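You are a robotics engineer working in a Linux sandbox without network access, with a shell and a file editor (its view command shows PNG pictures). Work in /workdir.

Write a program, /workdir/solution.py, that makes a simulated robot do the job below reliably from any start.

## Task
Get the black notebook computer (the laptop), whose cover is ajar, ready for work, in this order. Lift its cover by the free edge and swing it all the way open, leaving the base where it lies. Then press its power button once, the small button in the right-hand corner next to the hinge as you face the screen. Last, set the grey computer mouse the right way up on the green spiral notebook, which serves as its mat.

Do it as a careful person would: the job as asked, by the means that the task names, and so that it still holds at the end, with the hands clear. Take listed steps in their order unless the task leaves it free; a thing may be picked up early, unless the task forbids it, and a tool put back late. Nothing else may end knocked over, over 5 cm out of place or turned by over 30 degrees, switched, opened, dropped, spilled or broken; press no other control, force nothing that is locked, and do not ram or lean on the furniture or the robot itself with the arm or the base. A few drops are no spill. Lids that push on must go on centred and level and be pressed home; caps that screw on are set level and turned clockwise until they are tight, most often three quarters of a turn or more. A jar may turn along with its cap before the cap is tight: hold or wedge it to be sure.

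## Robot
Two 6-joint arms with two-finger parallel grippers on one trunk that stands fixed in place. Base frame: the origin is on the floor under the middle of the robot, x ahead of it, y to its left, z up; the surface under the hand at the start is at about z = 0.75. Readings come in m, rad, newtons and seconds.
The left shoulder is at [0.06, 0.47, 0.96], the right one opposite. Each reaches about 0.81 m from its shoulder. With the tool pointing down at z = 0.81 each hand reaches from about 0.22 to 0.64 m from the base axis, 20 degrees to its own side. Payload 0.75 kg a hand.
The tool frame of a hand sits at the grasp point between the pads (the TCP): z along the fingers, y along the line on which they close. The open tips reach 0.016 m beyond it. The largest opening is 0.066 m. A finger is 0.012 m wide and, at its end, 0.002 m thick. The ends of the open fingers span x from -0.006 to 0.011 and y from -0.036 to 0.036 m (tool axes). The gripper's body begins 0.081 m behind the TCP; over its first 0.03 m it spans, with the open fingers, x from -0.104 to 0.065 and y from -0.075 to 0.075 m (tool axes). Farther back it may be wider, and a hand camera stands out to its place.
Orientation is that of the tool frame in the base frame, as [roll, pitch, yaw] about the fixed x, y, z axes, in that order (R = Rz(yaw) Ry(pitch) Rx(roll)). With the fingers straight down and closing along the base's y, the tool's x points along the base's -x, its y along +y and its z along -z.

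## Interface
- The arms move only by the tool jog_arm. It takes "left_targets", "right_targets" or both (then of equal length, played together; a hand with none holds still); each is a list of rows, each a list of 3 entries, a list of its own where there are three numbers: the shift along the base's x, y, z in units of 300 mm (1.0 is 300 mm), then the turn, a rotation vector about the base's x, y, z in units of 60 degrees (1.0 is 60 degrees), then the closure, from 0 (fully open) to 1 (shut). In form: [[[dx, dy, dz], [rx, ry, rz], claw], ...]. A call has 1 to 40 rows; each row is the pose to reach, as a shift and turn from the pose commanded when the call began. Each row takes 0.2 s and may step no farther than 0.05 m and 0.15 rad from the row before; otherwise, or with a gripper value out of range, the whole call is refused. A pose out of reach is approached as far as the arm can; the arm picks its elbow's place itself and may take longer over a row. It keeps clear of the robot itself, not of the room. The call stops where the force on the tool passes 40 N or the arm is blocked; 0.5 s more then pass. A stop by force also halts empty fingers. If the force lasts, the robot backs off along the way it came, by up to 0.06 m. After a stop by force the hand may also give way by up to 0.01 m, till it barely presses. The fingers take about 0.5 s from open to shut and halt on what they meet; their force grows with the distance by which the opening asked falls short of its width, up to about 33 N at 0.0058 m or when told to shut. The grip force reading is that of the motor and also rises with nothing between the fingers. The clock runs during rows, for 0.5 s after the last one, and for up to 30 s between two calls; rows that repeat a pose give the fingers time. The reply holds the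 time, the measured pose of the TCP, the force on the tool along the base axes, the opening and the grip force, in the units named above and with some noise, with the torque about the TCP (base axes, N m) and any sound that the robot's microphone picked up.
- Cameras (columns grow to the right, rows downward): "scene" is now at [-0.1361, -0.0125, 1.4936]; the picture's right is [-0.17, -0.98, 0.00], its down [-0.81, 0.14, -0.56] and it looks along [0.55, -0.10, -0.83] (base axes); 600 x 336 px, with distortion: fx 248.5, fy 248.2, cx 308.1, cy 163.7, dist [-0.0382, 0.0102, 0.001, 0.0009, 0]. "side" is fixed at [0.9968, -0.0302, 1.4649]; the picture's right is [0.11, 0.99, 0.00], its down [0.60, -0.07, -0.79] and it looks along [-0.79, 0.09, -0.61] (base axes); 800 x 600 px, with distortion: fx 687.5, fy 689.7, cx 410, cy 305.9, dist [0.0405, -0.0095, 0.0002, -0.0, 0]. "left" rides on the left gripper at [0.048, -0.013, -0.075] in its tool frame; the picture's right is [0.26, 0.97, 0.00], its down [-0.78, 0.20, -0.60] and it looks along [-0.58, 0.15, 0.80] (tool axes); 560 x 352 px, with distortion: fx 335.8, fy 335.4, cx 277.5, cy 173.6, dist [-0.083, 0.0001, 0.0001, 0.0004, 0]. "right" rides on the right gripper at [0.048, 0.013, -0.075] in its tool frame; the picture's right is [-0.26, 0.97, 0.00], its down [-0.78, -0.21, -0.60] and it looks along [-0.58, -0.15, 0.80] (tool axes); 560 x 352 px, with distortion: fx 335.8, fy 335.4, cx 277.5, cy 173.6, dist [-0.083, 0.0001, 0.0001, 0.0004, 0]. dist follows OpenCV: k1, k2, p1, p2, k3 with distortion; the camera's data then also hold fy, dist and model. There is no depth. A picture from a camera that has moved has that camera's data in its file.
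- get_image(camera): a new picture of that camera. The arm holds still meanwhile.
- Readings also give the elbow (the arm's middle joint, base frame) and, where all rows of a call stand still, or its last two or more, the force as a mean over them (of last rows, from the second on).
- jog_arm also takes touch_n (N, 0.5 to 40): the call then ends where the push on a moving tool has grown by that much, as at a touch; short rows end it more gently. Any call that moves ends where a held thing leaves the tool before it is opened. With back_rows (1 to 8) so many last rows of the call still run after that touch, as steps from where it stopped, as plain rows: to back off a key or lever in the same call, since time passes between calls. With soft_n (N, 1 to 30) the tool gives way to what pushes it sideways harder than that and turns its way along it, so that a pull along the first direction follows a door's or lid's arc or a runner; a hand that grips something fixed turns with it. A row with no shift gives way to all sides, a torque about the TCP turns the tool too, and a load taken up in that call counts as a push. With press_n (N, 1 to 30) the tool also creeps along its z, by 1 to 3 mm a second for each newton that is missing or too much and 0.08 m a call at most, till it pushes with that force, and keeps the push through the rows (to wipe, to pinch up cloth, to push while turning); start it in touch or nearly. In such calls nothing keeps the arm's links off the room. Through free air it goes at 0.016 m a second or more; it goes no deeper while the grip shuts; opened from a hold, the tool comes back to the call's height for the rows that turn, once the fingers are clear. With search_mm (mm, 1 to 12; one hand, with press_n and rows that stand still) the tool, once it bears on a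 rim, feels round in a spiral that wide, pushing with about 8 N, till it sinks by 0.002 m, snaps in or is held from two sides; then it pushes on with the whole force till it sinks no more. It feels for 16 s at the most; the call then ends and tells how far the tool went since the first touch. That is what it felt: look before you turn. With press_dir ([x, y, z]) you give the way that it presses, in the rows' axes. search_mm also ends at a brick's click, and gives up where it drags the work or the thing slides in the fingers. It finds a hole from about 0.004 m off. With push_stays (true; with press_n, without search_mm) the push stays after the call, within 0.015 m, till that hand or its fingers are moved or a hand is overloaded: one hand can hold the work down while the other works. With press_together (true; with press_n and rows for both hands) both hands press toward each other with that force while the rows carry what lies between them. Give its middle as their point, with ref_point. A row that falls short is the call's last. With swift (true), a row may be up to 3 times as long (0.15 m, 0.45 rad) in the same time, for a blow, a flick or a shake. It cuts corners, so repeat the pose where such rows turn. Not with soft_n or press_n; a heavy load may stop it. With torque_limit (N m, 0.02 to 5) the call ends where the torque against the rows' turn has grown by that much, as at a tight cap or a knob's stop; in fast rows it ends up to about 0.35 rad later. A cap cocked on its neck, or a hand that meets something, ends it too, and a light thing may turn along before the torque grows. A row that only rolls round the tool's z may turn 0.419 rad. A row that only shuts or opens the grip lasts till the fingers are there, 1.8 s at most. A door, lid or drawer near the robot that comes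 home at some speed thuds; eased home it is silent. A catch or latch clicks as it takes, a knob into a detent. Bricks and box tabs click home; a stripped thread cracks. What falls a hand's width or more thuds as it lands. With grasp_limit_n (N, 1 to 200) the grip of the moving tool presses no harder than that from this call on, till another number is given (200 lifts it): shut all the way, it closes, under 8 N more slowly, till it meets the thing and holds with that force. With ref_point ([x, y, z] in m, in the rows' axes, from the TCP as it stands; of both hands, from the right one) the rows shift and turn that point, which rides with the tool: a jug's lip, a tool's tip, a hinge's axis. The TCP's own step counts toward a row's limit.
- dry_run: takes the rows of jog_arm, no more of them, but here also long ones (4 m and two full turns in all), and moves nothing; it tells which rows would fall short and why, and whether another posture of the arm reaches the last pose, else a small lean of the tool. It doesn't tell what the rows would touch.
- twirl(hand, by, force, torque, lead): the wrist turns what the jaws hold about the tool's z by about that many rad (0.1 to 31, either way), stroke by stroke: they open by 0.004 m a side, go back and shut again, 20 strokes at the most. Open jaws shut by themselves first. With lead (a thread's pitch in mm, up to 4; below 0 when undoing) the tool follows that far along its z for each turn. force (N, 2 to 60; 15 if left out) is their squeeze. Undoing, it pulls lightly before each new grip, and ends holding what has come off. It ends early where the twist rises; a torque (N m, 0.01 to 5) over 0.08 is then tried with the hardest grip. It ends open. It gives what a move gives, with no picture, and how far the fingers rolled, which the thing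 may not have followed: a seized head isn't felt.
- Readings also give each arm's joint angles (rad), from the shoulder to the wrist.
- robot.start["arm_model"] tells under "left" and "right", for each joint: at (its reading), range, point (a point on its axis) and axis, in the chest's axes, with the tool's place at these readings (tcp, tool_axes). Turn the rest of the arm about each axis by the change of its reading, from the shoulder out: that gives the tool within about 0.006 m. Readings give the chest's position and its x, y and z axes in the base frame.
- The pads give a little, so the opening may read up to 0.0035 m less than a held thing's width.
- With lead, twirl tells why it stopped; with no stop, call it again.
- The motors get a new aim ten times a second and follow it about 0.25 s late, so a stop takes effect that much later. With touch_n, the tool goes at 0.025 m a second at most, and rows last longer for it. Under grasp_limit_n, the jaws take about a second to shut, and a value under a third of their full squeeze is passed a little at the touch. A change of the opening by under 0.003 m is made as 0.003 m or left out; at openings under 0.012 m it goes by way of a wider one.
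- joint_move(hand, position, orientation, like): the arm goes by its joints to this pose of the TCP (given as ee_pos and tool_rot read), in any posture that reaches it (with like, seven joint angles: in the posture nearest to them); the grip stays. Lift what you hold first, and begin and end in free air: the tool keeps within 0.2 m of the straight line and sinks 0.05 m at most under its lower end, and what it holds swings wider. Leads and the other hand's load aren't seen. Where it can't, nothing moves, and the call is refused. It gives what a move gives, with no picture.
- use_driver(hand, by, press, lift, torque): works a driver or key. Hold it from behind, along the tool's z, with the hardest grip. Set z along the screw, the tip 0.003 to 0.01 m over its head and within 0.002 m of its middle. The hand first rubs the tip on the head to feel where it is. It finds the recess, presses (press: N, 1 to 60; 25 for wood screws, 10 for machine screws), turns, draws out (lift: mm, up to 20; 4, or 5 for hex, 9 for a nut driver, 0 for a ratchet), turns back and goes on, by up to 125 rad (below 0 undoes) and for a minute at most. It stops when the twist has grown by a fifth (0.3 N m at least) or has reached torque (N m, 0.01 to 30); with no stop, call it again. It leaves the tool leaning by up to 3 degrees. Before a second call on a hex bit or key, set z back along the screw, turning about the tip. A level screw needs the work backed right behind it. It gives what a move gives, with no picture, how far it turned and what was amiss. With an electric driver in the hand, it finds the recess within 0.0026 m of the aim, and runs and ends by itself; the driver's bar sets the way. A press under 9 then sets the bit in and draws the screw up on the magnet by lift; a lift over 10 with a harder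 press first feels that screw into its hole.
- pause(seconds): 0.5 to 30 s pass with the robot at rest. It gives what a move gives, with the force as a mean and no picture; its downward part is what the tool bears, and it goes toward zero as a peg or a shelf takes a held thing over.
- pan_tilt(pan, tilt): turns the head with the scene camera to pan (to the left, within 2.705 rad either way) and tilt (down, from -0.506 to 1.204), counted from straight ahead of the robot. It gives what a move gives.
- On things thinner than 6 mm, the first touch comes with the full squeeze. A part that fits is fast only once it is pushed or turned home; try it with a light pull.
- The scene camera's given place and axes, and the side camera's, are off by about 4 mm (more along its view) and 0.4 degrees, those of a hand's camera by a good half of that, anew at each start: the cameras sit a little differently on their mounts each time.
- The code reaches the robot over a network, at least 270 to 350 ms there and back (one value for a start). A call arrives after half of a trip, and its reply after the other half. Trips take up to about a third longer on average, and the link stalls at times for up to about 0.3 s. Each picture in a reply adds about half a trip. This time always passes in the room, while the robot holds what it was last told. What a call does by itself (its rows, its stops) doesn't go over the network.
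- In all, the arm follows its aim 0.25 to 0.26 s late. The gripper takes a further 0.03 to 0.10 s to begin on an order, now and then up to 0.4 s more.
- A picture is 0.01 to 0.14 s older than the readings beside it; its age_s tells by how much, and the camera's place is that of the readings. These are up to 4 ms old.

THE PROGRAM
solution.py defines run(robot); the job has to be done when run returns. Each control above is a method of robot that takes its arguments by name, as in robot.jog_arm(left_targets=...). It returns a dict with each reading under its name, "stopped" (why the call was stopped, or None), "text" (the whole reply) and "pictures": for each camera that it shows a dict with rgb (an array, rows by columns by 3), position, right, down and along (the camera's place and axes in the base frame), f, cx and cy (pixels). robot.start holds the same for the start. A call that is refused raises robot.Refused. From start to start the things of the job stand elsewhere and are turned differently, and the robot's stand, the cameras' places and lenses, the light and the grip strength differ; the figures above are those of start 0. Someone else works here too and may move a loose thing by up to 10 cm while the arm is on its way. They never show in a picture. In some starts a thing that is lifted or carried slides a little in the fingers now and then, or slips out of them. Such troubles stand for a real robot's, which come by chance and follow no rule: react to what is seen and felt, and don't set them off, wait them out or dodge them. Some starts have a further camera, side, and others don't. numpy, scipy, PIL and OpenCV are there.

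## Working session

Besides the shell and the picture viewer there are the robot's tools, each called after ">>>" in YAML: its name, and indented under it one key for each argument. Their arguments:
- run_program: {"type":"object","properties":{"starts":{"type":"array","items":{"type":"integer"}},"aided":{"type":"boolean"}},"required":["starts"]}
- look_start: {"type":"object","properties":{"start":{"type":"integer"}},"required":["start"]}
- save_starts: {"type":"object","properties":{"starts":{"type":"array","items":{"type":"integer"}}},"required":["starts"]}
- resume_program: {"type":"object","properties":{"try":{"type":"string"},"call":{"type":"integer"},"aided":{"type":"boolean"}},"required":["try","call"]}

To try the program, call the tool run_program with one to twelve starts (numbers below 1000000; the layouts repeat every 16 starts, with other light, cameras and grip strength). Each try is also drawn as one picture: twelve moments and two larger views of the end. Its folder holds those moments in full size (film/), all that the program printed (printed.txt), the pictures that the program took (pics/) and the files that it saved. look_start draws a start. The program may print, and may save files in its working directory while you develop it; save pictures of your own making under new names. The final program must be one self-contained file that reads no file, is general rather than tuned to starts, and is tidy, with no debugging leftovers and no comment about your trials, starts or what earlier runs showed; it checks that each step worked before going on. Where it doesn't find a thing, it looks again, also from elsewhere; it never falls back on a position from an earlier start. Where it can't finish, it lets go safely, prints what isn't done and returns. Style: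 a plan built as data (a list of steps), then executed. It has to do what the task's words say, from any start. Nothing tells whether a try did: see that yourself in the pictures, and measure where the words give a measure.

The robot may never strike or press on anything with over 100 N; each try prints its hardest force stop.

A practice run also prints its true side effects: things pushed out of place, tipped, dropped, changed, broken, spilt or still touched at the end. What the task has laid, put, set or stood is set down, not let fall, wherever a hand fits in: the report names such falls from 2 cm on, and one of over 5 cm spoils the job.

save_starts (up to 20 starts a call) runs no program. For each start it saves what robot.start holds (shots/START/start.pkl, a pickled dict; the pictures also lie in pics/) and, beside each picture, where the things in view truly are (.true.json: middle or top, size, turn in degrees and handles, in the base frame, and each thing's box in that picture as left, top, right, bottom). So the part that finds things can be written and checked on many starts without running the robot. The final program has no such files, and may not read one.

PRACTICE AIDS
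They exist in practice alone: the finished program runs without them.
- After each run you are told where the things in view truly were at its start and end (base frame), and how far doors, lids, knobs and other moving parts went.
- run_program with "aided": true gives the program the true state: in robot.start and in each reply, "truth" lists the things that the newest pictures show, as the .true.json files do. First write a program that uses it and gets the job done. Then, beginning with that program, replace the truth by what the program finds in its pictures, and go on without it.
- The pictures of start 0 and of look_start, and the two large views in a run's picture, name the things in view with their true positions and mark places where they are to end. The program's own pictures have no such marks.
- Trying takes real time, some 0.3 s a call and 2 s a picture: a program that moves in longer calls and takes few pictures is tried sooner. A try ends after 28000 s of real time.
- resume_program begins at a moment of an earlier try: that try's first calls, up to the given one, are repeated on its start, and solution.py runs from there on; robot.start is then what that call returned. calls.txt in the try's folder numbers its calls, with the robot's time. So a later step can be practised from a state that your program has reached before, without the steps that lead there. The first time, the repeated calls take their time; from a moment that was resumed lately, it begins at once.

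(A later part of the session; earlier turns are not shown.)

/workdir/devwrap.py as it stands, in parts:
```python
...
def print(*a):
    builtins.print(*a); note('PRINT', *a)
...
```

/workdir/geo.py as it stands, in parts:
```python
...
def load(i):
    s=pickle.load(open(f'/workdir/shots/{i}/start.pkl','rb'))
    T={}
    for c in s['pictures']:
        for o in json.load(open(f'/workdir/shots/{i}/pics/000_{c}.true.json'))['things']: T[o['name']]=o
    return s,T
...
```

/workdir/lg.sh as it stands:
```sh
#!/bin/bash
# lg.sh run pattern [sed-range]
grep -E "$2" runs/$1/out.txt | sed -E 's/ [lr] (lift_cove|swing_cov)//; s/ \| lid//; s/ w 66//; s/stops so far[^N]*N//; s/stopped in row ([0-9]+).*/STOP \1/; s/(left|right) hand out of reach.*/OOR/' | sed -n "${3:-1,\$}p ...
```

```bash
cd /workdir && ./lg.sh 037_start2002 "^(9[89]|10[0-9]|11[0-3]) " | cut -c1-140;  ./lg.sh 037_start2002 "^(12[0-9]|13[0-9]|14[0-1]) " | cut -c1-120 | awk 'NR%2==0'; python3 - <<'E'
import pickle
L=pickle.load(open('/workdir/runs/039_start2020/log.pkl','rb'))
for i in (50,60,66,70,72,74,104):
    print(i,[ (o['name'],o.get('centre'),o.get('tilt'),o.get('axis')) for o in L[i][1]['truth'] if o['name'] in('laptop','laptop lid')])
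E
```

```text
98 [564 44 1026] e [1 -1 3] 0 lag [15 13 7] F [-14 4 6] 104.4 [15 -7 0] -4.0 R [314 52 790] [3 -5 22]
99 [567 41 1022] e [-4 -4 1] 1 lag [19 17 5] F [-26 13 8] 105.0 [16 -7 0] -4.0 R [315 52 790] [5 -3 19]
100 [570 39 1020] e [-4 -5 1] 0 lag [22 22 5] F [-30 14 7] 105.0 [19 -8 0] -4.6 R [318 53 790] [4 -6 19]
101 [569 41 1018] e [-1 2 -12] 3 lag [1 -2 12] F [-9 11 2] 105.0 [19 -8 0] -4.6 R [318 53 790] [0 -11 26]
102 l reach [558 42 1002] e [4 -3 -20] 1 lag [-2 1 32] F [13 -16 -4] 105.0 [19 -8 0] -4.6 R [318 53 790] [3 -7 24]
103 l reach [553 43 1024] e [-1 -2 2] 0 lag [-1 3 30] F [14 -16 -4] 105.0 [19 -8 0] -4.6 R [318 53 790] [3 -7 23]
104 l reach [502 48 1051] e [3 1 4] 0 lag [-4 2 26] F [11 -12 -2] 105.0 [19 -8 0] -4.6 R [318 53 790] [2 -7 24]
105 l reach [498 49 1059] e [-2 2 -7] 1 lag [-2 0 33] F [1 2 -8] 105.0 [19 -8 0] -4.6 R [318 53 790] [3 -7 25]
106 l reach [500 44 1115] e [-0 -3 -2] 1 lag [-3 3 33] F [0 1 -8] 105.0 [19 -8 0] -4.6 R [318 53 790] [3 -6 25]
107 l withdraw [300 474 1078] e [0 4 -2] 3 lag [-4 0 5] F [12 -1 6] 105.0 [19 -8 0] -4.6 R [317 53 790] [4 -6 24]
108 r reach [311 51 790] e [4 1 0] 1 lag [-22 -7 17] F [4 -6 20] w 0 105.0 [13 -8 0] -4.0
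109 r reach [294 43 790] e [-13 -8 -30] 4 lag [-9 0 46] F [4 2 1] w 0 105.0 [1 -7 0] -1.1
110 r reach [295 42 792] e [-12 -8 -27] 4 lag [3 8 73] F [7 11 -9] w 0 105.0 [1 -7 0] -1.1
111 r reach [302 48 817] e [-5 -2 -3] 1 lag [8 10 76] F [-2 -1 -8] w 0 105.0 [1 -7 0] -1.1
112 r reach [264 39 875] e [8 7 8] 2 lag [-0 3 68] F [9 17 -4] w 0 105.0 [1 -7 0] -1.1
113 r reach [257 31 868] e [1 -1 1] 0 lag [-1 3 67] F [8 18 -4] w 0 105.0 [1 -7 0] -1.1
124 r enter [415 -187 885] e [-5 4 2] 1 lag [7 4 6] F [-11 -9 1] 105.0 [1 -7 0] -1.1
128 r press_but [449 -190 822] e [-0 0 0] 0 lag [6 4 6] F [-11 -9 3] w 30 105.0 [1 -7 0] -1.1
132 r press_but [466 -191 794] e [0 0 1] 0 lag [7 4 6] F [-11 -9 5] w 30 105.0 [1 -7 0] -1.1
135 r bear_down [466 -190 790] e [1 1 2] 0 lag [5 2 4] F [-5 -3 6] w 0 105.0 [1 -7 0] -1.1
137 r reach [457 -194 820] e [2 -3 -18] 1 lag [1 4 19] F [14 10 -7] w 0 105.0 [1 -7 0] -1.1
139 r reach [423 -190 885] e [2 1 2] 0 lag [-1 2 17] F [12 11 -5] w 0 105.0 [1 -7 0] -1.1
141 r withdraw [308 -468 1074] e [8 2 -6] 5 lag [-4 -1 5] F [13 1 5] w 0 105.0 [1 -7 0] -1.1
50 [('laptop lid', [0.434, -0.13, 0.816], None, [0.0, 1.0, 0.0]), ('laptop', [0.426, -0.13, 0.76], 0, None)]
60 [('laptop lid', [0.449, -0.131, 0.841], None, [0.01, 1.0, 0.0]), ('laptop', [0.427, -0.131, 0.76], 0, None)]
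66 [('laptop lid', [0.465, -0.134, 0.853], None, [0.03, 1.0, 0.0]), ('laptop', [0.433, -0.133, 0.76], 0, None)]
70 [('laptop lid', [0.477, -0.138, 0.859], None, [0.07, 1.0, 0.0]), ('laptop', [0.44, -0.135, 0.76], 0, None)]
72 [('laptop lid', [0.485, -0.142, 0.861], None, [0.09, 1.0, 0.0]), ('laptop', [0.445, -0.138, 0.76], 0, None)]
74 [('laptop lid', [0.491, -0.145, 0.864], None, [0.12, 0.99, 0.0]), ('laptop', [0.449, -0.14, 0.76], 0, None)]
104 [('laptop lid', [0.52, -0.149, 0.879], None, [0.15, 0.99, 0.0]), ('laptop', [0.455, -0.139, 0.76], 0, None)]
```

```bash
cd /workdir && cat tail.py
```

```text
# ---------------------------------------------------------------- the robot

class Arm:
    """One arm. Moves count from the measured pose, which works off the lag of the soft joints."""

    def __init__(self, rig, name, side):
        self.rig, self.name = rig, name
        self.shoulder = np.array([0.06, 0.47 * side, 0.96])
        self.rest = Pose(self.shoulder + [0.24, 0, 0.12], pointing(90, 90))
        self.rest_posture = [0, -0.4, 0, 2.0, 0, 1.6, 1.57 * side]
        self.resting = False
        self.model = ArmModel(rig.readings["arm_model"][name], rig.readings["chest position"])
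        self.joint_error, self.camera_error = np.zeros_like(JOINT_SPREAD), np.zeros(3)
        self.aim = self.reading("ee_pos")
        self.opening = OPEN
        self.trail = []  # the poses by which the hand gets back into free air, the nearest last

    def reading(self, name):
        return np.array(self.rig.readings[f"{self.name}_{name}"])

    @property
    def pose(self):
        rot = Rotation.from_euler("xyz", self.reading("tool_rot")).as_matrix()
        return self.model.corrected(self.reading("ee_pos"), rot, self.reading("joint angles"), self.joint_error)

    @property
    def lag(self):
        """How far the motors' aim is ahead of the hand."""
        return self.aim - self.reading("ee_pos")

    @property
    def force(self):
        return self.reading("contact_force")

    @property
    def width(self):
        return float(self.reading("grip_width"))

    def rows(self, shift, rot, opening, step):
        spin = Rotation.from_matrix(rot @ self.pose.rot.T).as_rotvec()
        change = opening - self.opening
        count = int(np.clip(np.ceil(max(np.linalg.norm(shift) / step, abs(change) / 2 / step,
                                        np.linalg.norm(spin) / 0.12)), 1, 30))
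        return [[(shift * part / 0.3).tolist(), (spin * part / np.radians(60)).tolist(),
                 float(np.clip(1 - (self.opening + change * part) / OPEN, 0, 1))]
                for part in np.arange(1, count + 1) / count]

    def move(self, goal=None, opening=None, step=0.025, keep_lag=True, linger=0, **options):
        """One straight move in rows of step; without keep_lag, goal is the motors' aim, so their push is known."""
        goal = goal or self.pose
        opening = self.opening if opening is None else opening
        start = self.pose.pos
        shift = goal.pos - (start if keep_lag else start + self.lag)
        rows = self.rows(shift, goal.rot, opening, step)
        reply = self.rig.call("jog_arm", **{self.name + "_targets": rows + rows[-1:] * linger}, **options)
        self.aim = self.aim + (self.pose.pos - start if "out of reach" in reply["text"] else shift)
        self.opening = opening
        moved(self, goal, reply)  #DEV
        self.rig.heed_stop(reply)

    def reach(self, goal, within=0.012, **options):
        for _ in range(3):
            self.move(goal, **options)
            if np.linalg.norm(goal.pos - self.pose.pos) < within:
                break

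    def creep(self, goal, step, start=None):
        """Keep to a straight line by short moves, each of which corrects the one before."""
        start = start or self.pose
        way, spin = goal.pos - start.pos, Rotation.from_matrix(goal.rot @ start.rot.T).as_rotvec()
        length = np.linalg.norm(way)
        for _ in range(int((length + 0.04) / step)):
            done = (self.pose.pos - start.pos) @ unit(way)
            if done > length - step / 3:
                break
            part = min((done + step) / length, 1)
            rot = Rotation.from_rotvec(part * spin).as_matrix() @ start.rot
            self.move(Pose(start.pos + part * way, rot), step=0.012)

    def can_reach(self, goal):
        rows = self.rows(goal.pos - self.pose.pos - self.lag, goal.rot, self.opening, 0.04)
        return "fall short" not in self.rig.call("dry_run", **{self.name + "_targets": rows})["text"]

    def travel(self, goal, posture):
        reply = self.rig.call("joint_move", hand=self.name, position=goal.pos.tolist(), like=list(map(float, posture)),
                              orientation=Rotation.from_matrix(goal.rot).as_euler("xyz").tolist())
        self.aim, self.resting = goal.pos, goal is self.rest and not reply["stopped"]
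        moved(self, goal, reply)  #DEV
        self.rig.heed_stop(reply)

    def enter(self, trail, posture, opening=OPEN):
        """Swing over to the first pose, set the fingers and go on through the others."""
        self.travel(trail[0], posture)
        if opening != self.opening:
            self.move(opening=opening)
        self.trail = trail[:1]
        for pose in trail[1:]:
            self.move(pose, step=0.015)
            self.trail.append(pose)

    def bear_down(self, goal, force, depth=0.02, until=lambda: False):
        """Sink in short steps till the hand bears on something with about that force."""
        stalled = False
        for _ in range(30):
            height, load = self.pose.pos[2], self.force[2] - FRICTION
            if until() or load > force and (stalled or load > 10):
                return
            if height < goal.pos[2] - depth:
                break
            drop = np.clip((force + 5 - load) / STIFFNESS, 0.002, 0.006)
            over = self.pose if stalled or load > 5 else goal
            self.move(Pose(np.r_[over.pos[:2], height - drop], over.rot), step=0.003)
            stalled = height - self.pose.pos[2] < drop / 2
        raise Trouble(f"the {self.name} hand felt nothing under it")

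    def ease(self):
        """Take the push off what the hand bears on, without lifting it."""
        for _ in range(6):
            if self.force[2] > FRICTION - 2:
                self.move(shifted(self.pose, 0.0025 * Z))

    def withdraw(self):
        """Back out along the trail and go to rest with open fingers."""
        while self.trail:
            with suppress(Trouble):
                self.reach(self.trail.pop())
        if not self.resting:
            self.travel(self.rest, self.rest_posture)
        if self.opening != OPEN:
            self.move(opening=OPEN)

    def look(self, calibrate=False):
        """A picture from the hand; with open fingers it can also tell how the camera sits."""
        view, joints = self.rig.look(self.name), self.reading("joint angles")
        view = view.placed(*self.model.corrected(view.position, view.axes, joints, self.joint_error))
        if calibrate:
            self.camera_error = find_fingertips(view, self.pose) - FINGERTIPS
            note('camera', self.camera_error * 1000)  #DEV
        view.position -= self.pose.rot @ self.camera_error
        return view


class Rig:
    """The robot with its newest readings and what it has heard."""

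    def __init__(self, robot):
        self.robot, self.readings = robot, dict(robot.start)
        self.clicks = self.button_clicks = 0
        self.mount_error = self.last_laptop = None
        self.felt_stop = False
        self.arms = self.left, self.right = Arm(self, "left", 1), Arm(self, "right", -1)

    def call(self, control, **arguments):
        try:
            reply = getattr(self.robot, control)(**arguments)
        except self.robot.Refused as refusal:
            raise Trouble(f"{control} was refused ({refusal})") from None
        self.readings.update(reply)
        self.clicks += str(reply.get("heard")).count("click")
        return reply

    def heed_stop(self, reply):
        """A stop of either arm resets the aims of both."""
        if reply["stopped"]:
            for arm in self.arms:
                arm.aim = arm.reading("ee_pos")
            raise Trouble(reply["stopped"])

    def look(self, camera):
        return View(self.call("get_image", camera=camera)["pictures"][camera])

    def scene(self):
        view = self.look("scene").remounted(self.mount_error)
        view.position += HEAD_OFFSET
        return view

    def search(self, finder, name):
        """What finder makes out in the scene picture, with the head turned elsewhere if need be."""
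        for pan, tilt in HEAD_POSTURES:
            found = finder(self.scene())
            if found is not None:
                return found
            self.call("pan_tilt", pan=pan, tilt=tilt)
        raise Trouble(f"the {name} is nowhere to be seen")

    def laptop(self):
        self.last_laptop = self.search(lambda view: find_laptop(view, self.last_laptop), "laptop")
        return self.last_laptop

    def notebook(self):
        return self.search(find_notebook, "notebook")

    def clear_hands(self):
        for arm, _ in itertools.product(self.arms, range(2)):
            with suppress(Trouble):
                arm.withdraw()


# ---------------------------------------------------------------- lining up eyes and hands

def confirm_place(rig, laptop, within):
    """The laptop must still lie where it was seen before the hand came."""
    now = find_laptop(rig.scene())
    if now is not None and now.distance(laptop) > within:
        raise Trouble("the laptop has moved")


def calibrate_head(rig):
    """Whichever way the head is turned, its camera must put the laptop in the same place."""
    sightings = []
    for pan, tilt in HEAD_POSTURES:
        rig.call("pan_tilt", pan=pan, tilt=tilt)
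        view = rig.look("scene")
        laptop = find_laptop(view)
        if laptop is not None:
            sightings.append((view, laptop.at(-0.1 * X)))
    rig.mount_error = mount_error(sightings)


def uncalibrated_arms(rig):
    return [arm for arm in rig.arms if not arm.joint_error.any()]


def calibrate_arms(rig):
    """Whichever way a hand is turned, its camera must put the laptop where the head's camera does."""
    for arm in uncalibrated_arms(rig):
        laptop, sightings = rig.laptop(), []
        for posture in LOOK_POSTURES[arm.name]:
            arm.travel(arm.model.tool(posture), posture)
            sightings.append((rig.look(arm.name), arm.reading("joint angles")))
        arm.withdraw()
        confirm_place(rig, laptop, 0.006)
        error = joint_error(arm.model, sightings, laptop)
        if error is None:
            raise Trouble(f"the {arm.name} hand's camera did not make out the laptop")
        arm.joint_error = error


# ---------------------------------------------------------------- the cover

def hook(laptop, side, angle, depth=0.022, opening=OPEN, gap=0.0, back=0.0):
    """The left hand with its lower finger by depth past the free edge and gap short of the cover, then drawn back."""
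    dip = np.interp(angle, [20, 40, 60, 105], [37, 38, 50, 27])
    skew = np.interp(side, [0.02, 0.11], [26, 42])  # near the cover's left corner, the hand can line up with its arm
    rot = laptop.axes @ turn("y", dip) @ turn("z", -skew) @ pointing(0, 0, 90)
    edge = turn("y", angle) @ [-COVER_LENGTH, side, -gap]
    tip = edge + turn("y", max(angle, dip)) @ X * depth - turn("y", dip) @ X * back
    return Pose(laptop.at(tip) - rot @ [0, -opening / 2, FINGERTIPS[2]], rot)


def hook_trail(laptop, side, angle):
    """The way in: down in front of the cover till its edge is midway between the fingers, then forward."""
    before = hook(laptop, side, angle, 0.025, gap=OPEN / 2, back=0.043)
    return [shifted(before, 0.07 * Z), shifted(before, 0.02 * Z), before, hook(laptop, side, angle, 0.025, gap=0.016)]


def hooked_angle(left, laptop, side):
    """The cover's angle as the lower finger tells it; the way out follows the cover."""
    x, _, z = laptop.local(left.pose.pos + left.pose.rot @ [0, -left.width / 2, FINGERTIPS[2]])
    angle = np.degrees(np.arctan2(z, -x))
    angle += 0.09 * max(38 - angle, 0)
    left.trail = hook_trail(laptop, side, angle)
    return angle


def lift_cover(rig):
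    """One finger pins the base from the side while the other hand levers the free edge up.

    The arm is too soft to lift the stiff cover, so it follows with open jaws and the shutting finger lifts.
    """
    laptop, left, right = rig.laptop(), rig.left, rig.right
    rot = laptop.axes @ pointing(27, 105, 27)
    pin = Pose(laptop.at([BASE_FRONT + 0.055, 0.025 - HALF_WIDTH, 0]) - rot @ [0, -0.008, FINGERTIPS[2]], rot)
    way = np.array([[0.008, -0.09, 0.11], [0.008, -0.06, 0.016], [0.008, 0, 0.018]]) @ laptop.axes.T
    right.enter([shifted(pin, offset) for offset in way], SIDE_HOLD_POSTURE, 0.016)
    right.bear_down(pin, 17, depth=0.03)
    confirm_place(rig, laptop, 0.02)

    side, angle = max(0.0, -0.11 - laptop.origin[1]), laptop.angle
    left.enter(hook_trail(laptop, side, angle), HOOK_POSTURE)
    try:
        for _ in range(14):
            for ahead, opening, inward in ((0, OPEN, 0.007), (6, 0.014, -0.0003 * angle)):
                goal = shifted(hook(laptop, side, angle + ahead, 0.032, opening), laptop.axes @ [inward, 0, 0.03])
                left.move(goal, opening, step=0.007, keep_lag=False)
                angle = max(hooked_angle(left, laptop, side), angle - 2)
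            note('felt', round(angle, 1))  #DEV
            if angle > HALF_OPEN + 4:
                break
    finally:
        left.move(shifted(left.pose, 0.01 * Z), OPEN, keep_lag=False, linger=2)


def swing_cover(rig):
    """One hand presses on the palm rest while the other pushes the free edge round to the hinge's stop."""
    laptop, left, right = rig.laptop(), rig.left, rig.right
    side, angle = np.clip(laptop.origin[0] - laptop.origin[1] - 0.565, 0.075, 0.14), laptop.angle
    rot = laptop.axes @ pointing(68, 87, -95)
    pin = Pose(laptop.at([BASE_FRONT + 0.035, side, 0.01]) - rot @ Z * FINGERTIPS[2], rot)
    way = np.array([[-0.055, -0.15, 0.25], [-0.045, -0.01, 0.07], [0.005, 0.005, 0.02], [0, 0, 0]]) @ laptop.axes.T
    right.enter([shifted(pin, offset) for offset in way], TOP_HOLD_POSTURE, 0.0)
    pressing = dict(press_n=18, press_dir=[0, 0, -1], push_stays=True)
    right.move(linger=9, **pressing)
    right.trail[-2:] = [shifted(right.pose, 0.03 * Z), right.pose]
    right.move(shifted(right.pose, laptop.axes @ [-0.008, 0, 0]), step=0.002, linger=2, **pressing)  # takes up the play

    left.enter(hook_trail(laptop, side, angle), HOOK_POSTURE)
    least_lag = np.inf
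    for _ in range(20):
        left.move(hook(laptop, side, angle + np.clip(FULLY_OPEN - 5 - angle, 2, 8)), step=0.007)
        angle, lag = hooked_angle(left, laptop, side), np.linalg.norm(left.lag[:2])
        note('felt', round(angle, 1))  #DEV
        rig.felt_stop = angle > FULLY_OPEN - 7 and lag > least_lag + 0.006
        if rig.felt_stop or angle > FULLY_OPEN + 11:
            break
        if angle > FULLY_OPEN - 15:
            least_lag = min(least_lag, lag)
    left.move(shifted(left.pose, 0.01 * Z), step=0.01, keep_lag=False)


def cover_is_open(rig):
    """A picture tells the angle only to a few degrees; the feel of the hinge's stop makes up for that."""
    return rig.laptop().angle > FULLY_OPEN - (6 if rig.felt_stop else 0.5)


# ---------------------------------------------------------------- the button

def press_button(rig):
    """The right hand's camera leads the fingertips onto the button; they sink till it clicks."""
    laptop, right = rig.laptop(), rig.right
    rot = laptop.axes @ pointing(65, 0, 180)

    def over(button, back, up, aside=0.0):
        return Pose(button + laptop.axes @ [0.0015 - back, aside, up] - rot @ (FINGERTIPS - 0.005 * X), rot)

    corner = laptop.at(BUTTON_CORNER)
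    right.enter([over(corner, 0.13, 0.24), over(corner, 0.045, 0.1)], BUTTON_POSTURE)
    right.look(calibrate=True)
    for aside in (0, 0.025, -0.025):
        right.move(over(corner, 0.026, 0.055, aside), 0.03, step=0.01)
        button = find_button(right.look(), corner, 0.03)
        if button is not None:
            break
    else:
        raise Trouble("the power button is nowhere to be seen")
    for back, up in ((0.016, 0.038), (0.007, 0.022)):
        right.move(over(button, back, up), step=0.008)
        button = find_button(right.look(), button, 0.015)
        if button is None:
            raise Trouble("the power button was lost from sight")
    right.move(over(button, 0, 0.01), step=0.008)
    right.move(opening=0.0)
    right.look()  #DEV
    right.trail.append(over(button, 0.01, 0.055))
    clicks = rig.clicks
    try:
        right.bear_down(over(button, 0, 0), 24, until=lambda: rig.clicks > clicks)
    finally:
        rig.clear_hands()
        rig.call("pause", seconds=3)
        rig.button_clicks += rig.clicks - clicks


def button_was_pressed(rig):
    """Either sign will do, so that the button is never pressed a second time."""
    screen_is_lit(rig.scene(), rig.laptop())  #DEV
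    return rig.button_clicks > 0 or screen_is_lit(rig.scene(), rig.laptop())


# ---------------------------------------------------------------- the mouse

def hover(left, place):
    """Bring the hand's camera straight over a place, turned so that the wrist has room left."""
    toward = place.origin - left.shoulder
    bearing = np.degrees(np.arctan2(-toward[1], toward[0]))
    heading = WRIST_RANGE - bearing - (WRIST_RANGE - bearing - place.yaw) % 180
    pose = Pose(np.r_[place.origin[:2], TABLE + 0.13], pointing(115, heading))
    if left.resting:
        left.travel(shifted(pose, 0.14 * Z), np.radians([bearing, 0, 0, 110, 0, 60, bearing + heading]))
    left.trail = [shifted(pose, 0.14 * Z)]
    left.move(pose)
    return heading


def locate_mouse(rig, notebook):
    """Check the scene camera's guess with the hand's camera, else search round the notebook with it."""
    view = rig.scene()
    near, far = (find_mouse(view, notebook.origin - 0.15 * X, reach, least=0.8) for reach in (0.25, 0.45))
    around = [(-0.16, 0), (-0.16, 0.1), (-0.16, -0.08), (-0.07, 0), (-0.07, 0.12), (-0.16, 0.2), (0, 0.02)]
    places = [Place(notebook.origin + [x, y, 0], 90) for x, y in around]
    for place in filter(None, [near, *places, far]):
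        with suppress(Trouble):
            heading = hover(rig.left, place)
            mouse = find_mouse(rig.left.look(calibrate=True), place.origin, 0.15)
            if mouse is not None:
                return mouse, heading if abs(folded(mouse.yaw - heading)) < 12 else hover(rig.left, mouse)
    raise Trouble("the mouse is nowhere to be seen")


def grasp(left, mouse, heading):
    """The fingertips on the table on both sides of the mouse's waist; near the robot the hand leans away from it."""
    for lean in range(0, 25, 4):
        rot = turn("y", lean) @ pointing(90, heading + folded(mouse.yaw - heading))
        goal = Pose(mouse.at([0.005, 0, abs(rot[2, 1]) * OPEN / 2]) - rot @ FINGERTIPS, rot)
        if left.can_reach(shifted(goal, [-0.005, 0, -0.005])):
            break
    note('lean', lean)  #DEV
    return goal


def track_mouse(view, last):
    """The mouse near its last sighting; a faint match will do if it agrees with that."""
    mouse = find_mouse(view, last.origin, 0.12)
    if mouse is None:
        mouse = find_mouse(view, last.origin, 0.045, least=0.4)
        if mouse is None or mouse.distance(last) > 0.012 or abs(folded(mouse.yaw - last.yaw, 360)) > 8:
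            raise Trouble("the mouse is no longer where it was seen")
    return mouse


def straddle_mouse(rig, notebook):
    """Close in on the mouse under the hand's camera till the fingers stand on both sides of it."""
    left = rig.left
    mouse, heading = locate_mouse(rig, notebook)
    goal = grasp(left, mouse, heading)
    for height, ahead in ((0.06, 0.035), (0.037, 0.02)):
        for _ in range(3):
            left.move(shifted(goal, goal.rot @ [ahead, 0, -height]), step=0.012)
            left.trail = [shifted(goal, 0.24 * Z), shifted(goal, 0.065 * Z)]
            before, mouse = mouse, track_mouse(left.look(), mouse)
            if abs(folded(mouse.yaw - heading)) > 30:
                raise Trouble("the mouse has been turned")
            goal = grasp(left, mouse, heading)
            if mouse.distance(before) < height / 4:
                break
    left.creep(shifted(goal, 0.03 * Z), 0.008)
    left.bear_down(goal, 4, depth=0.018)
    left.look()  #DEV
    if left.pose.pos[2] > goal.pos[2] + 0.019:
        raise Trouble("the fingers did not get down beside the mouse")
    left.ease()
    return mouse


def holds_mouse(left):
    return left.opening == 0 and left.width > 0.045


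def move_mouse(rig):
    """Carry the mouse low over the table, just as it lay, and set it down on the middle of the notebook."""
    left, notebook = rig.left, rig.notebook()
    mouse = straddle_mouse(rig, notebook)
    try:
        left.move(opening=0.0, step=1.0, grasp_limit_n=20)
        if not holds_mouse(left):
            raise Trouble("the fingers missed the mouse")
        held = left.pose
        left.creep(shifted(held, [0.015, 0, CARRY_HEIGHT - max(mouse.origin[2] - TABLE, 0)]), 0.007)
        for _ in range(3):
            goal = shifted(held, notebook.origin - mouse.origin)
            left.creep(Pose(np.r_[goal.pos[:2], left.pose.pos[2]], goal.rot), 0.015)
            now = find_notebook(rig.scene())
            left.look()  #DEV
            if now is None or now.distance(notebook) < 0.02:
                break
            notebook = now
        if not holds_mouse(left):
            raise Trouble("the mouse slipped out of the fingers")
        left.bear_down(goal, 4, depth=0.03)
    finally:
        let_go(left, mouse)


def let_go(left, mouse):
    """Set down what the hand still holds and open it slowly.

    The mouse's round sole tips easily to its right, so the fingers keep a little to its left as they rise.
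    """
    if holds_mouse(left) and left.force[2] < FRICTION + 4:
        with suppress(Trouble):
            left.bear_down(left.pose, 4, depth=0.06)
    left.trail = [shifted(left.pose, (left.rest.pos - left.pose.pos) * [0.2, 0.2, 0.7])]
    left.ease()
    clear = shifted(left.pose, mouse.axes @ [0, 0.001, 0])
    left.move(opening=OPEN, step=0.0016, linger=3)
    left.creep(shifted(clear, 0.024 * Z), 0.003, start=clear)
    left.creep(shifted(clear, 0.05 * Z), 0.01)
    left.move(shifted(left.pose, left.pose.rot @ [0.035, 0, -0.02]))  #DEV
    left.look()  #DEV


def mouse_on_notebook(rig):
    notebook = rig.notebook()
    mouse = find_mouse(rig.scene(), notebook.origin, 0.08)
    return mouse is not None and notebook.margin(mouse.at(SHELL)) > 0.003


# ---------------------------------------------------------------- the plan

Step = namedtuple("Step", "name act done attempts")

PLAN = [
    Step("line up the head's camera", calibrate_head, lambda rig: rig.mount_error is not None, 2),
    Step("line up the hands", calibrate_arms, lambda rig: not uncalibrated_arms(rig), 4),
    Step("lift the cover by its free edge", lift_cover, lambda rig: rig.laptop().angle > HALF_OPEN, 4),
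    Step("swing the cover all the way open", swing_cover, cover_is_open, 4),
    Step("press the power button once", press_button, button_was_pressed, 4),
    Step("set the mouse on the notebook", move_mouse, mouse_on_notebook, 8),
    Step("leave the cover all the way open", swing_cover, cover_is_open, 1),
]


def carry_out(rig, step):
    """Act till the step's check holds, with the hands clear for each check."""
    for attempt in range(step.attempts + 1):
        rig.clear_hands()
        try:
            if step.done(rig):
                return True
            note('=====', step.name, attempt)  #DEV
            if attempt < step.attempts:
                step.act(rig)
        except Trouble as trouble:
            print(f"Trying to {step.name}: {trouble}.")
    return False


def run(robot):
    rig = Rig(robot)
    for number, step in enumerate(PLAN):
        if not carry_out(rig, step):
            print("Not done: " + "; ".join(rest.name for rest in PLAN[number:]) + ".")
            return
    print("All steps are done.")
```

```bash
cd /workdir && cat mk.sh lg.sh tl.sh seg.sh e21.py && cat devwrap.py && cat sm.py && wc -l head.py tail.py
```

```text
#!/bin/bash
# mk.sh dev|final
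if [ "$1" = final ]; then cat head.py tail.py | grep -v '#DEV' > solution.py; else cat head.py tail.py devwrap.py $2 > solution.py; fi
python3 -m py_compile solution.py && wc -l solution.py
#!/bin/bash
# lg.sh run pattern [sed-range]
grep -E "$2" runs/$1/out.txt | sed -E 's/ [lr] (lift_cove|swing_cov)//; s/ \| lid//; s/ w 66//; s/stops so far[^N]*N//; s/stopped in row ([0-9]+).*/STOP \1/; s/(left|right) hand out of reach.*/OOR/' | sed -n "${3:-1,\$}p"
#!/bin/bash
for d in runs/$1_*; do echo -n "${d##*start}: "; grep "| m" $d/out.txt | sed -E 's/(\| m \[[^]]*\] \S+ [0-9]+).*/\1/' | awk '{if ($3=="let_go" && p!="creep") printf " L"; if ($3=="move_mous") printf " G"; if ($NF!=q || $3=="let_go" || $3=="move_mous") printf "%s",($NF>9?"("$NF")":$NF); p=$3;q=$NF}'; echo; done
#!/bin/bash
# seg.sh RUN FROM TO
awk -v a=$2 -v b=$3 '{n=$1; sub("#","",n); if (n+0>=a && n+0<=b) print}' runs/$1/out.txt | sed 's/stops so far.*N//; s/-0\([] ]\)/0\1/g' | cut -c1-${4:-150}
def real_run(robot):
    rig = Rig(robot)
    for step in PLAN[:-3]:
        if not carry_out(rig, step._replace(attempts=2)): break


import pickle, builtins, sys
np.set_printoptions(precision=1, suppress=True, linewidth=250)
OUT = open('out.txt', 'w'); LOG = []; TRUE = {}; FIRST = {}
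def fmt(a):
    return ' '.join(('[' + ' '.join(f'{v:.1f}'.replace('.0', '') for v in x) + ']') if isinstance(x, np.ndarray) else str(x) for x in a)
def note(*a):
    extra = ()
    if a[0] == 'laptop' and 'laptop lid' in TRUE:
        l = TRUE['laptop lid']; extra = ('ERR', a[1] - [l['pivot'][0] * 1000, l['pivot'][1] * 1000, -np.degrees(l['axis'][0]), l['now']])
    if a[0] == 'mouse' and 'computer mouse' in TRUE:
        m = TRUE['computer mouse']; e = a[1] - [*(np.array(m['centre']) * 1000 - [0, 0, 19]), m['yaw'] + 90]; e[3] = (e[3] + 180) % 360 - 180; extra = ('ERR', e)
    if a[0] == 'notebook' and 'notebook' in TRUE:
        m = TRUE['notebook']; e = a[1] - [*(np.array(m['centre'][:2]) * 1000), m['yaw']]; e[2] = e[2] % 180 - 90; extra = ('ERR', e)
    builtins.print(f'   #{len(LOG) - 1}', fmt(a + extra), file=OUT, flush=True)
def print(*a):
    builtins.print(*a); note('PRINT', *a)
def moved(arm, goal, r):
    f = sys._getframe(2); who = f.f_code.co_name[:9]; st = ()
    if 'laptop lid' in TRUE:
        l, l0 = TRUE['laptop lid'], FIRST['laptop lid']; m, m0 = TRUE['computer mouse'], FIRST['computer mouse']
        st = ('| lid', l['now'], (np.array(l['pivot']) - l0['pivot']) * 1000, round(-np.degrees(l['axis'][0]), 1))
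        if arm.name == 'left' and arm.rig.button_clicks: st = ('| m', np.array(m['centre']) * 1000, m['yaw'], m['tilt'])
        elif arm.name == 'left' and not arm.rig.right.resting: st += ('R', np.round(arm.rig.right.pose.pos * 1000), np.round(arm.rig.right.force))
    odd = [l[:150] for l in r['text'].split('\n') if l and not l.startswith(('left_', 'right_', 'left joints', 'right joints', 'chest', 'head', 't:'))]
    builtins.print(fmt((len(LOG) - 1, arm.name[0], who, np.round(arm.pose.pos * 1000), 'e', np.round((arm.pose.pos - goal.pos) * 1000), round(np.degrees(Rotation.from_matrix(arm.pose.rot @ goal.rot.T).magnitude())),
        'lag', np.round(arm.lag * 1000), 'F', np.round(arm.force), 'w', round(arm.width * 1000)) + st + tuple(odd)), file=OUT, flush=True)
def keep(name, args, r):
    LOG.append((name, r))
    for o in r.get('truth') or []:
        TRUE[o['name']] = o; FIRST.setdefault(o['name'], o)
    return r
class Spy:
    def __init__(s, r): s.r = r; s.start = keep('start', {}, r.start); s.Refused = r.Refused
    def __getattr__(s, n): return lambda **k: keep(n, k, getattr(s.r, n)(**k))
real_run = run
def run(robot):
    try: real_run(Spy(robot))
    finally: pickle.dump(LOG, open('log.pkl', 'wb'))
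import sys,re,glob,itertools
# compact summary of runs
for d in sorted(glob.glob(f'runs/{sys.argv[1]}_*'),key=lambda s:int(s.split('start')[1])):
    L=open(d+'/out.txt').read().split('\n'); print('##',d[5:],end='')
    lid=lambda l:re.search(r'lid (\S+ \[.*?\] \S+)',l).group(1).replace(' 0]',']') if 'lid ' in l else ''
    F=lambda l:sum(float(v)**2 for v in re.search(r' F \[(.*?)\]',l).group(1).split())**.5
    for who in ('l lift_cove','l swing_cov'):
        A=[l for l in L if who in l]
        if A: print('',who[2:6],len(A),lid(A[-1]),'F',round(max(map(F,A))),end=';')
    A=[l for l in L if 'lid ' in l]
    M=[l for l in L if ' F [' in l]; k=max(M,key=F)
    print(' end',lid(A[-1]) if A else '','Fmax',round(F(k)),k[:12])
    g=lambda key,pat:[m.group(1) for l in L if key in l for m in [re.search(pat,l)] if m]
    tilt=[re.search(r'\| m \[.*?\] \S+ (\d+)',l).group(1) for l in L if '| m [' in l]
    zs=[int(re.search(r'\| m \[\S+ \S+ (\d+)',l).group(1)) for l in L if '| m [' in l]
    print('  lap',min(g(' laptop [',r'\] (\S+)'),default=''),'btn',min(g(' button [',r'\] (\S+)'),default=''),'blue',*g(' blue ',r'blue (\S+)')[-1:],'mouse',*g(' mouse [',r'\] (\S+)'),'lean',*g('lean',r'lean (\d+)')[-1:],'tilt max',max(map(int,tilt),default=''),'end',*tilt[-1:],'zmax',max(zs,default=769)-769)
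    for l in L:
        if 'PRINT' in l and 'All steps' not in l and 'True' not in l: print('  ',re.sub(r'; the commanded.*','',l.strip())[:170])
        elif 'heard' in l: print('  ',l[:16],re.search(r'F \[.*?\]',l).group(0),l[l.index('heard'):][:40])
        elif 'reach,' in l: print('  ',l[:50],l[l.index('reach,')+40:][:90])
  489 head.py
  536 tail.py
 1025 total
```

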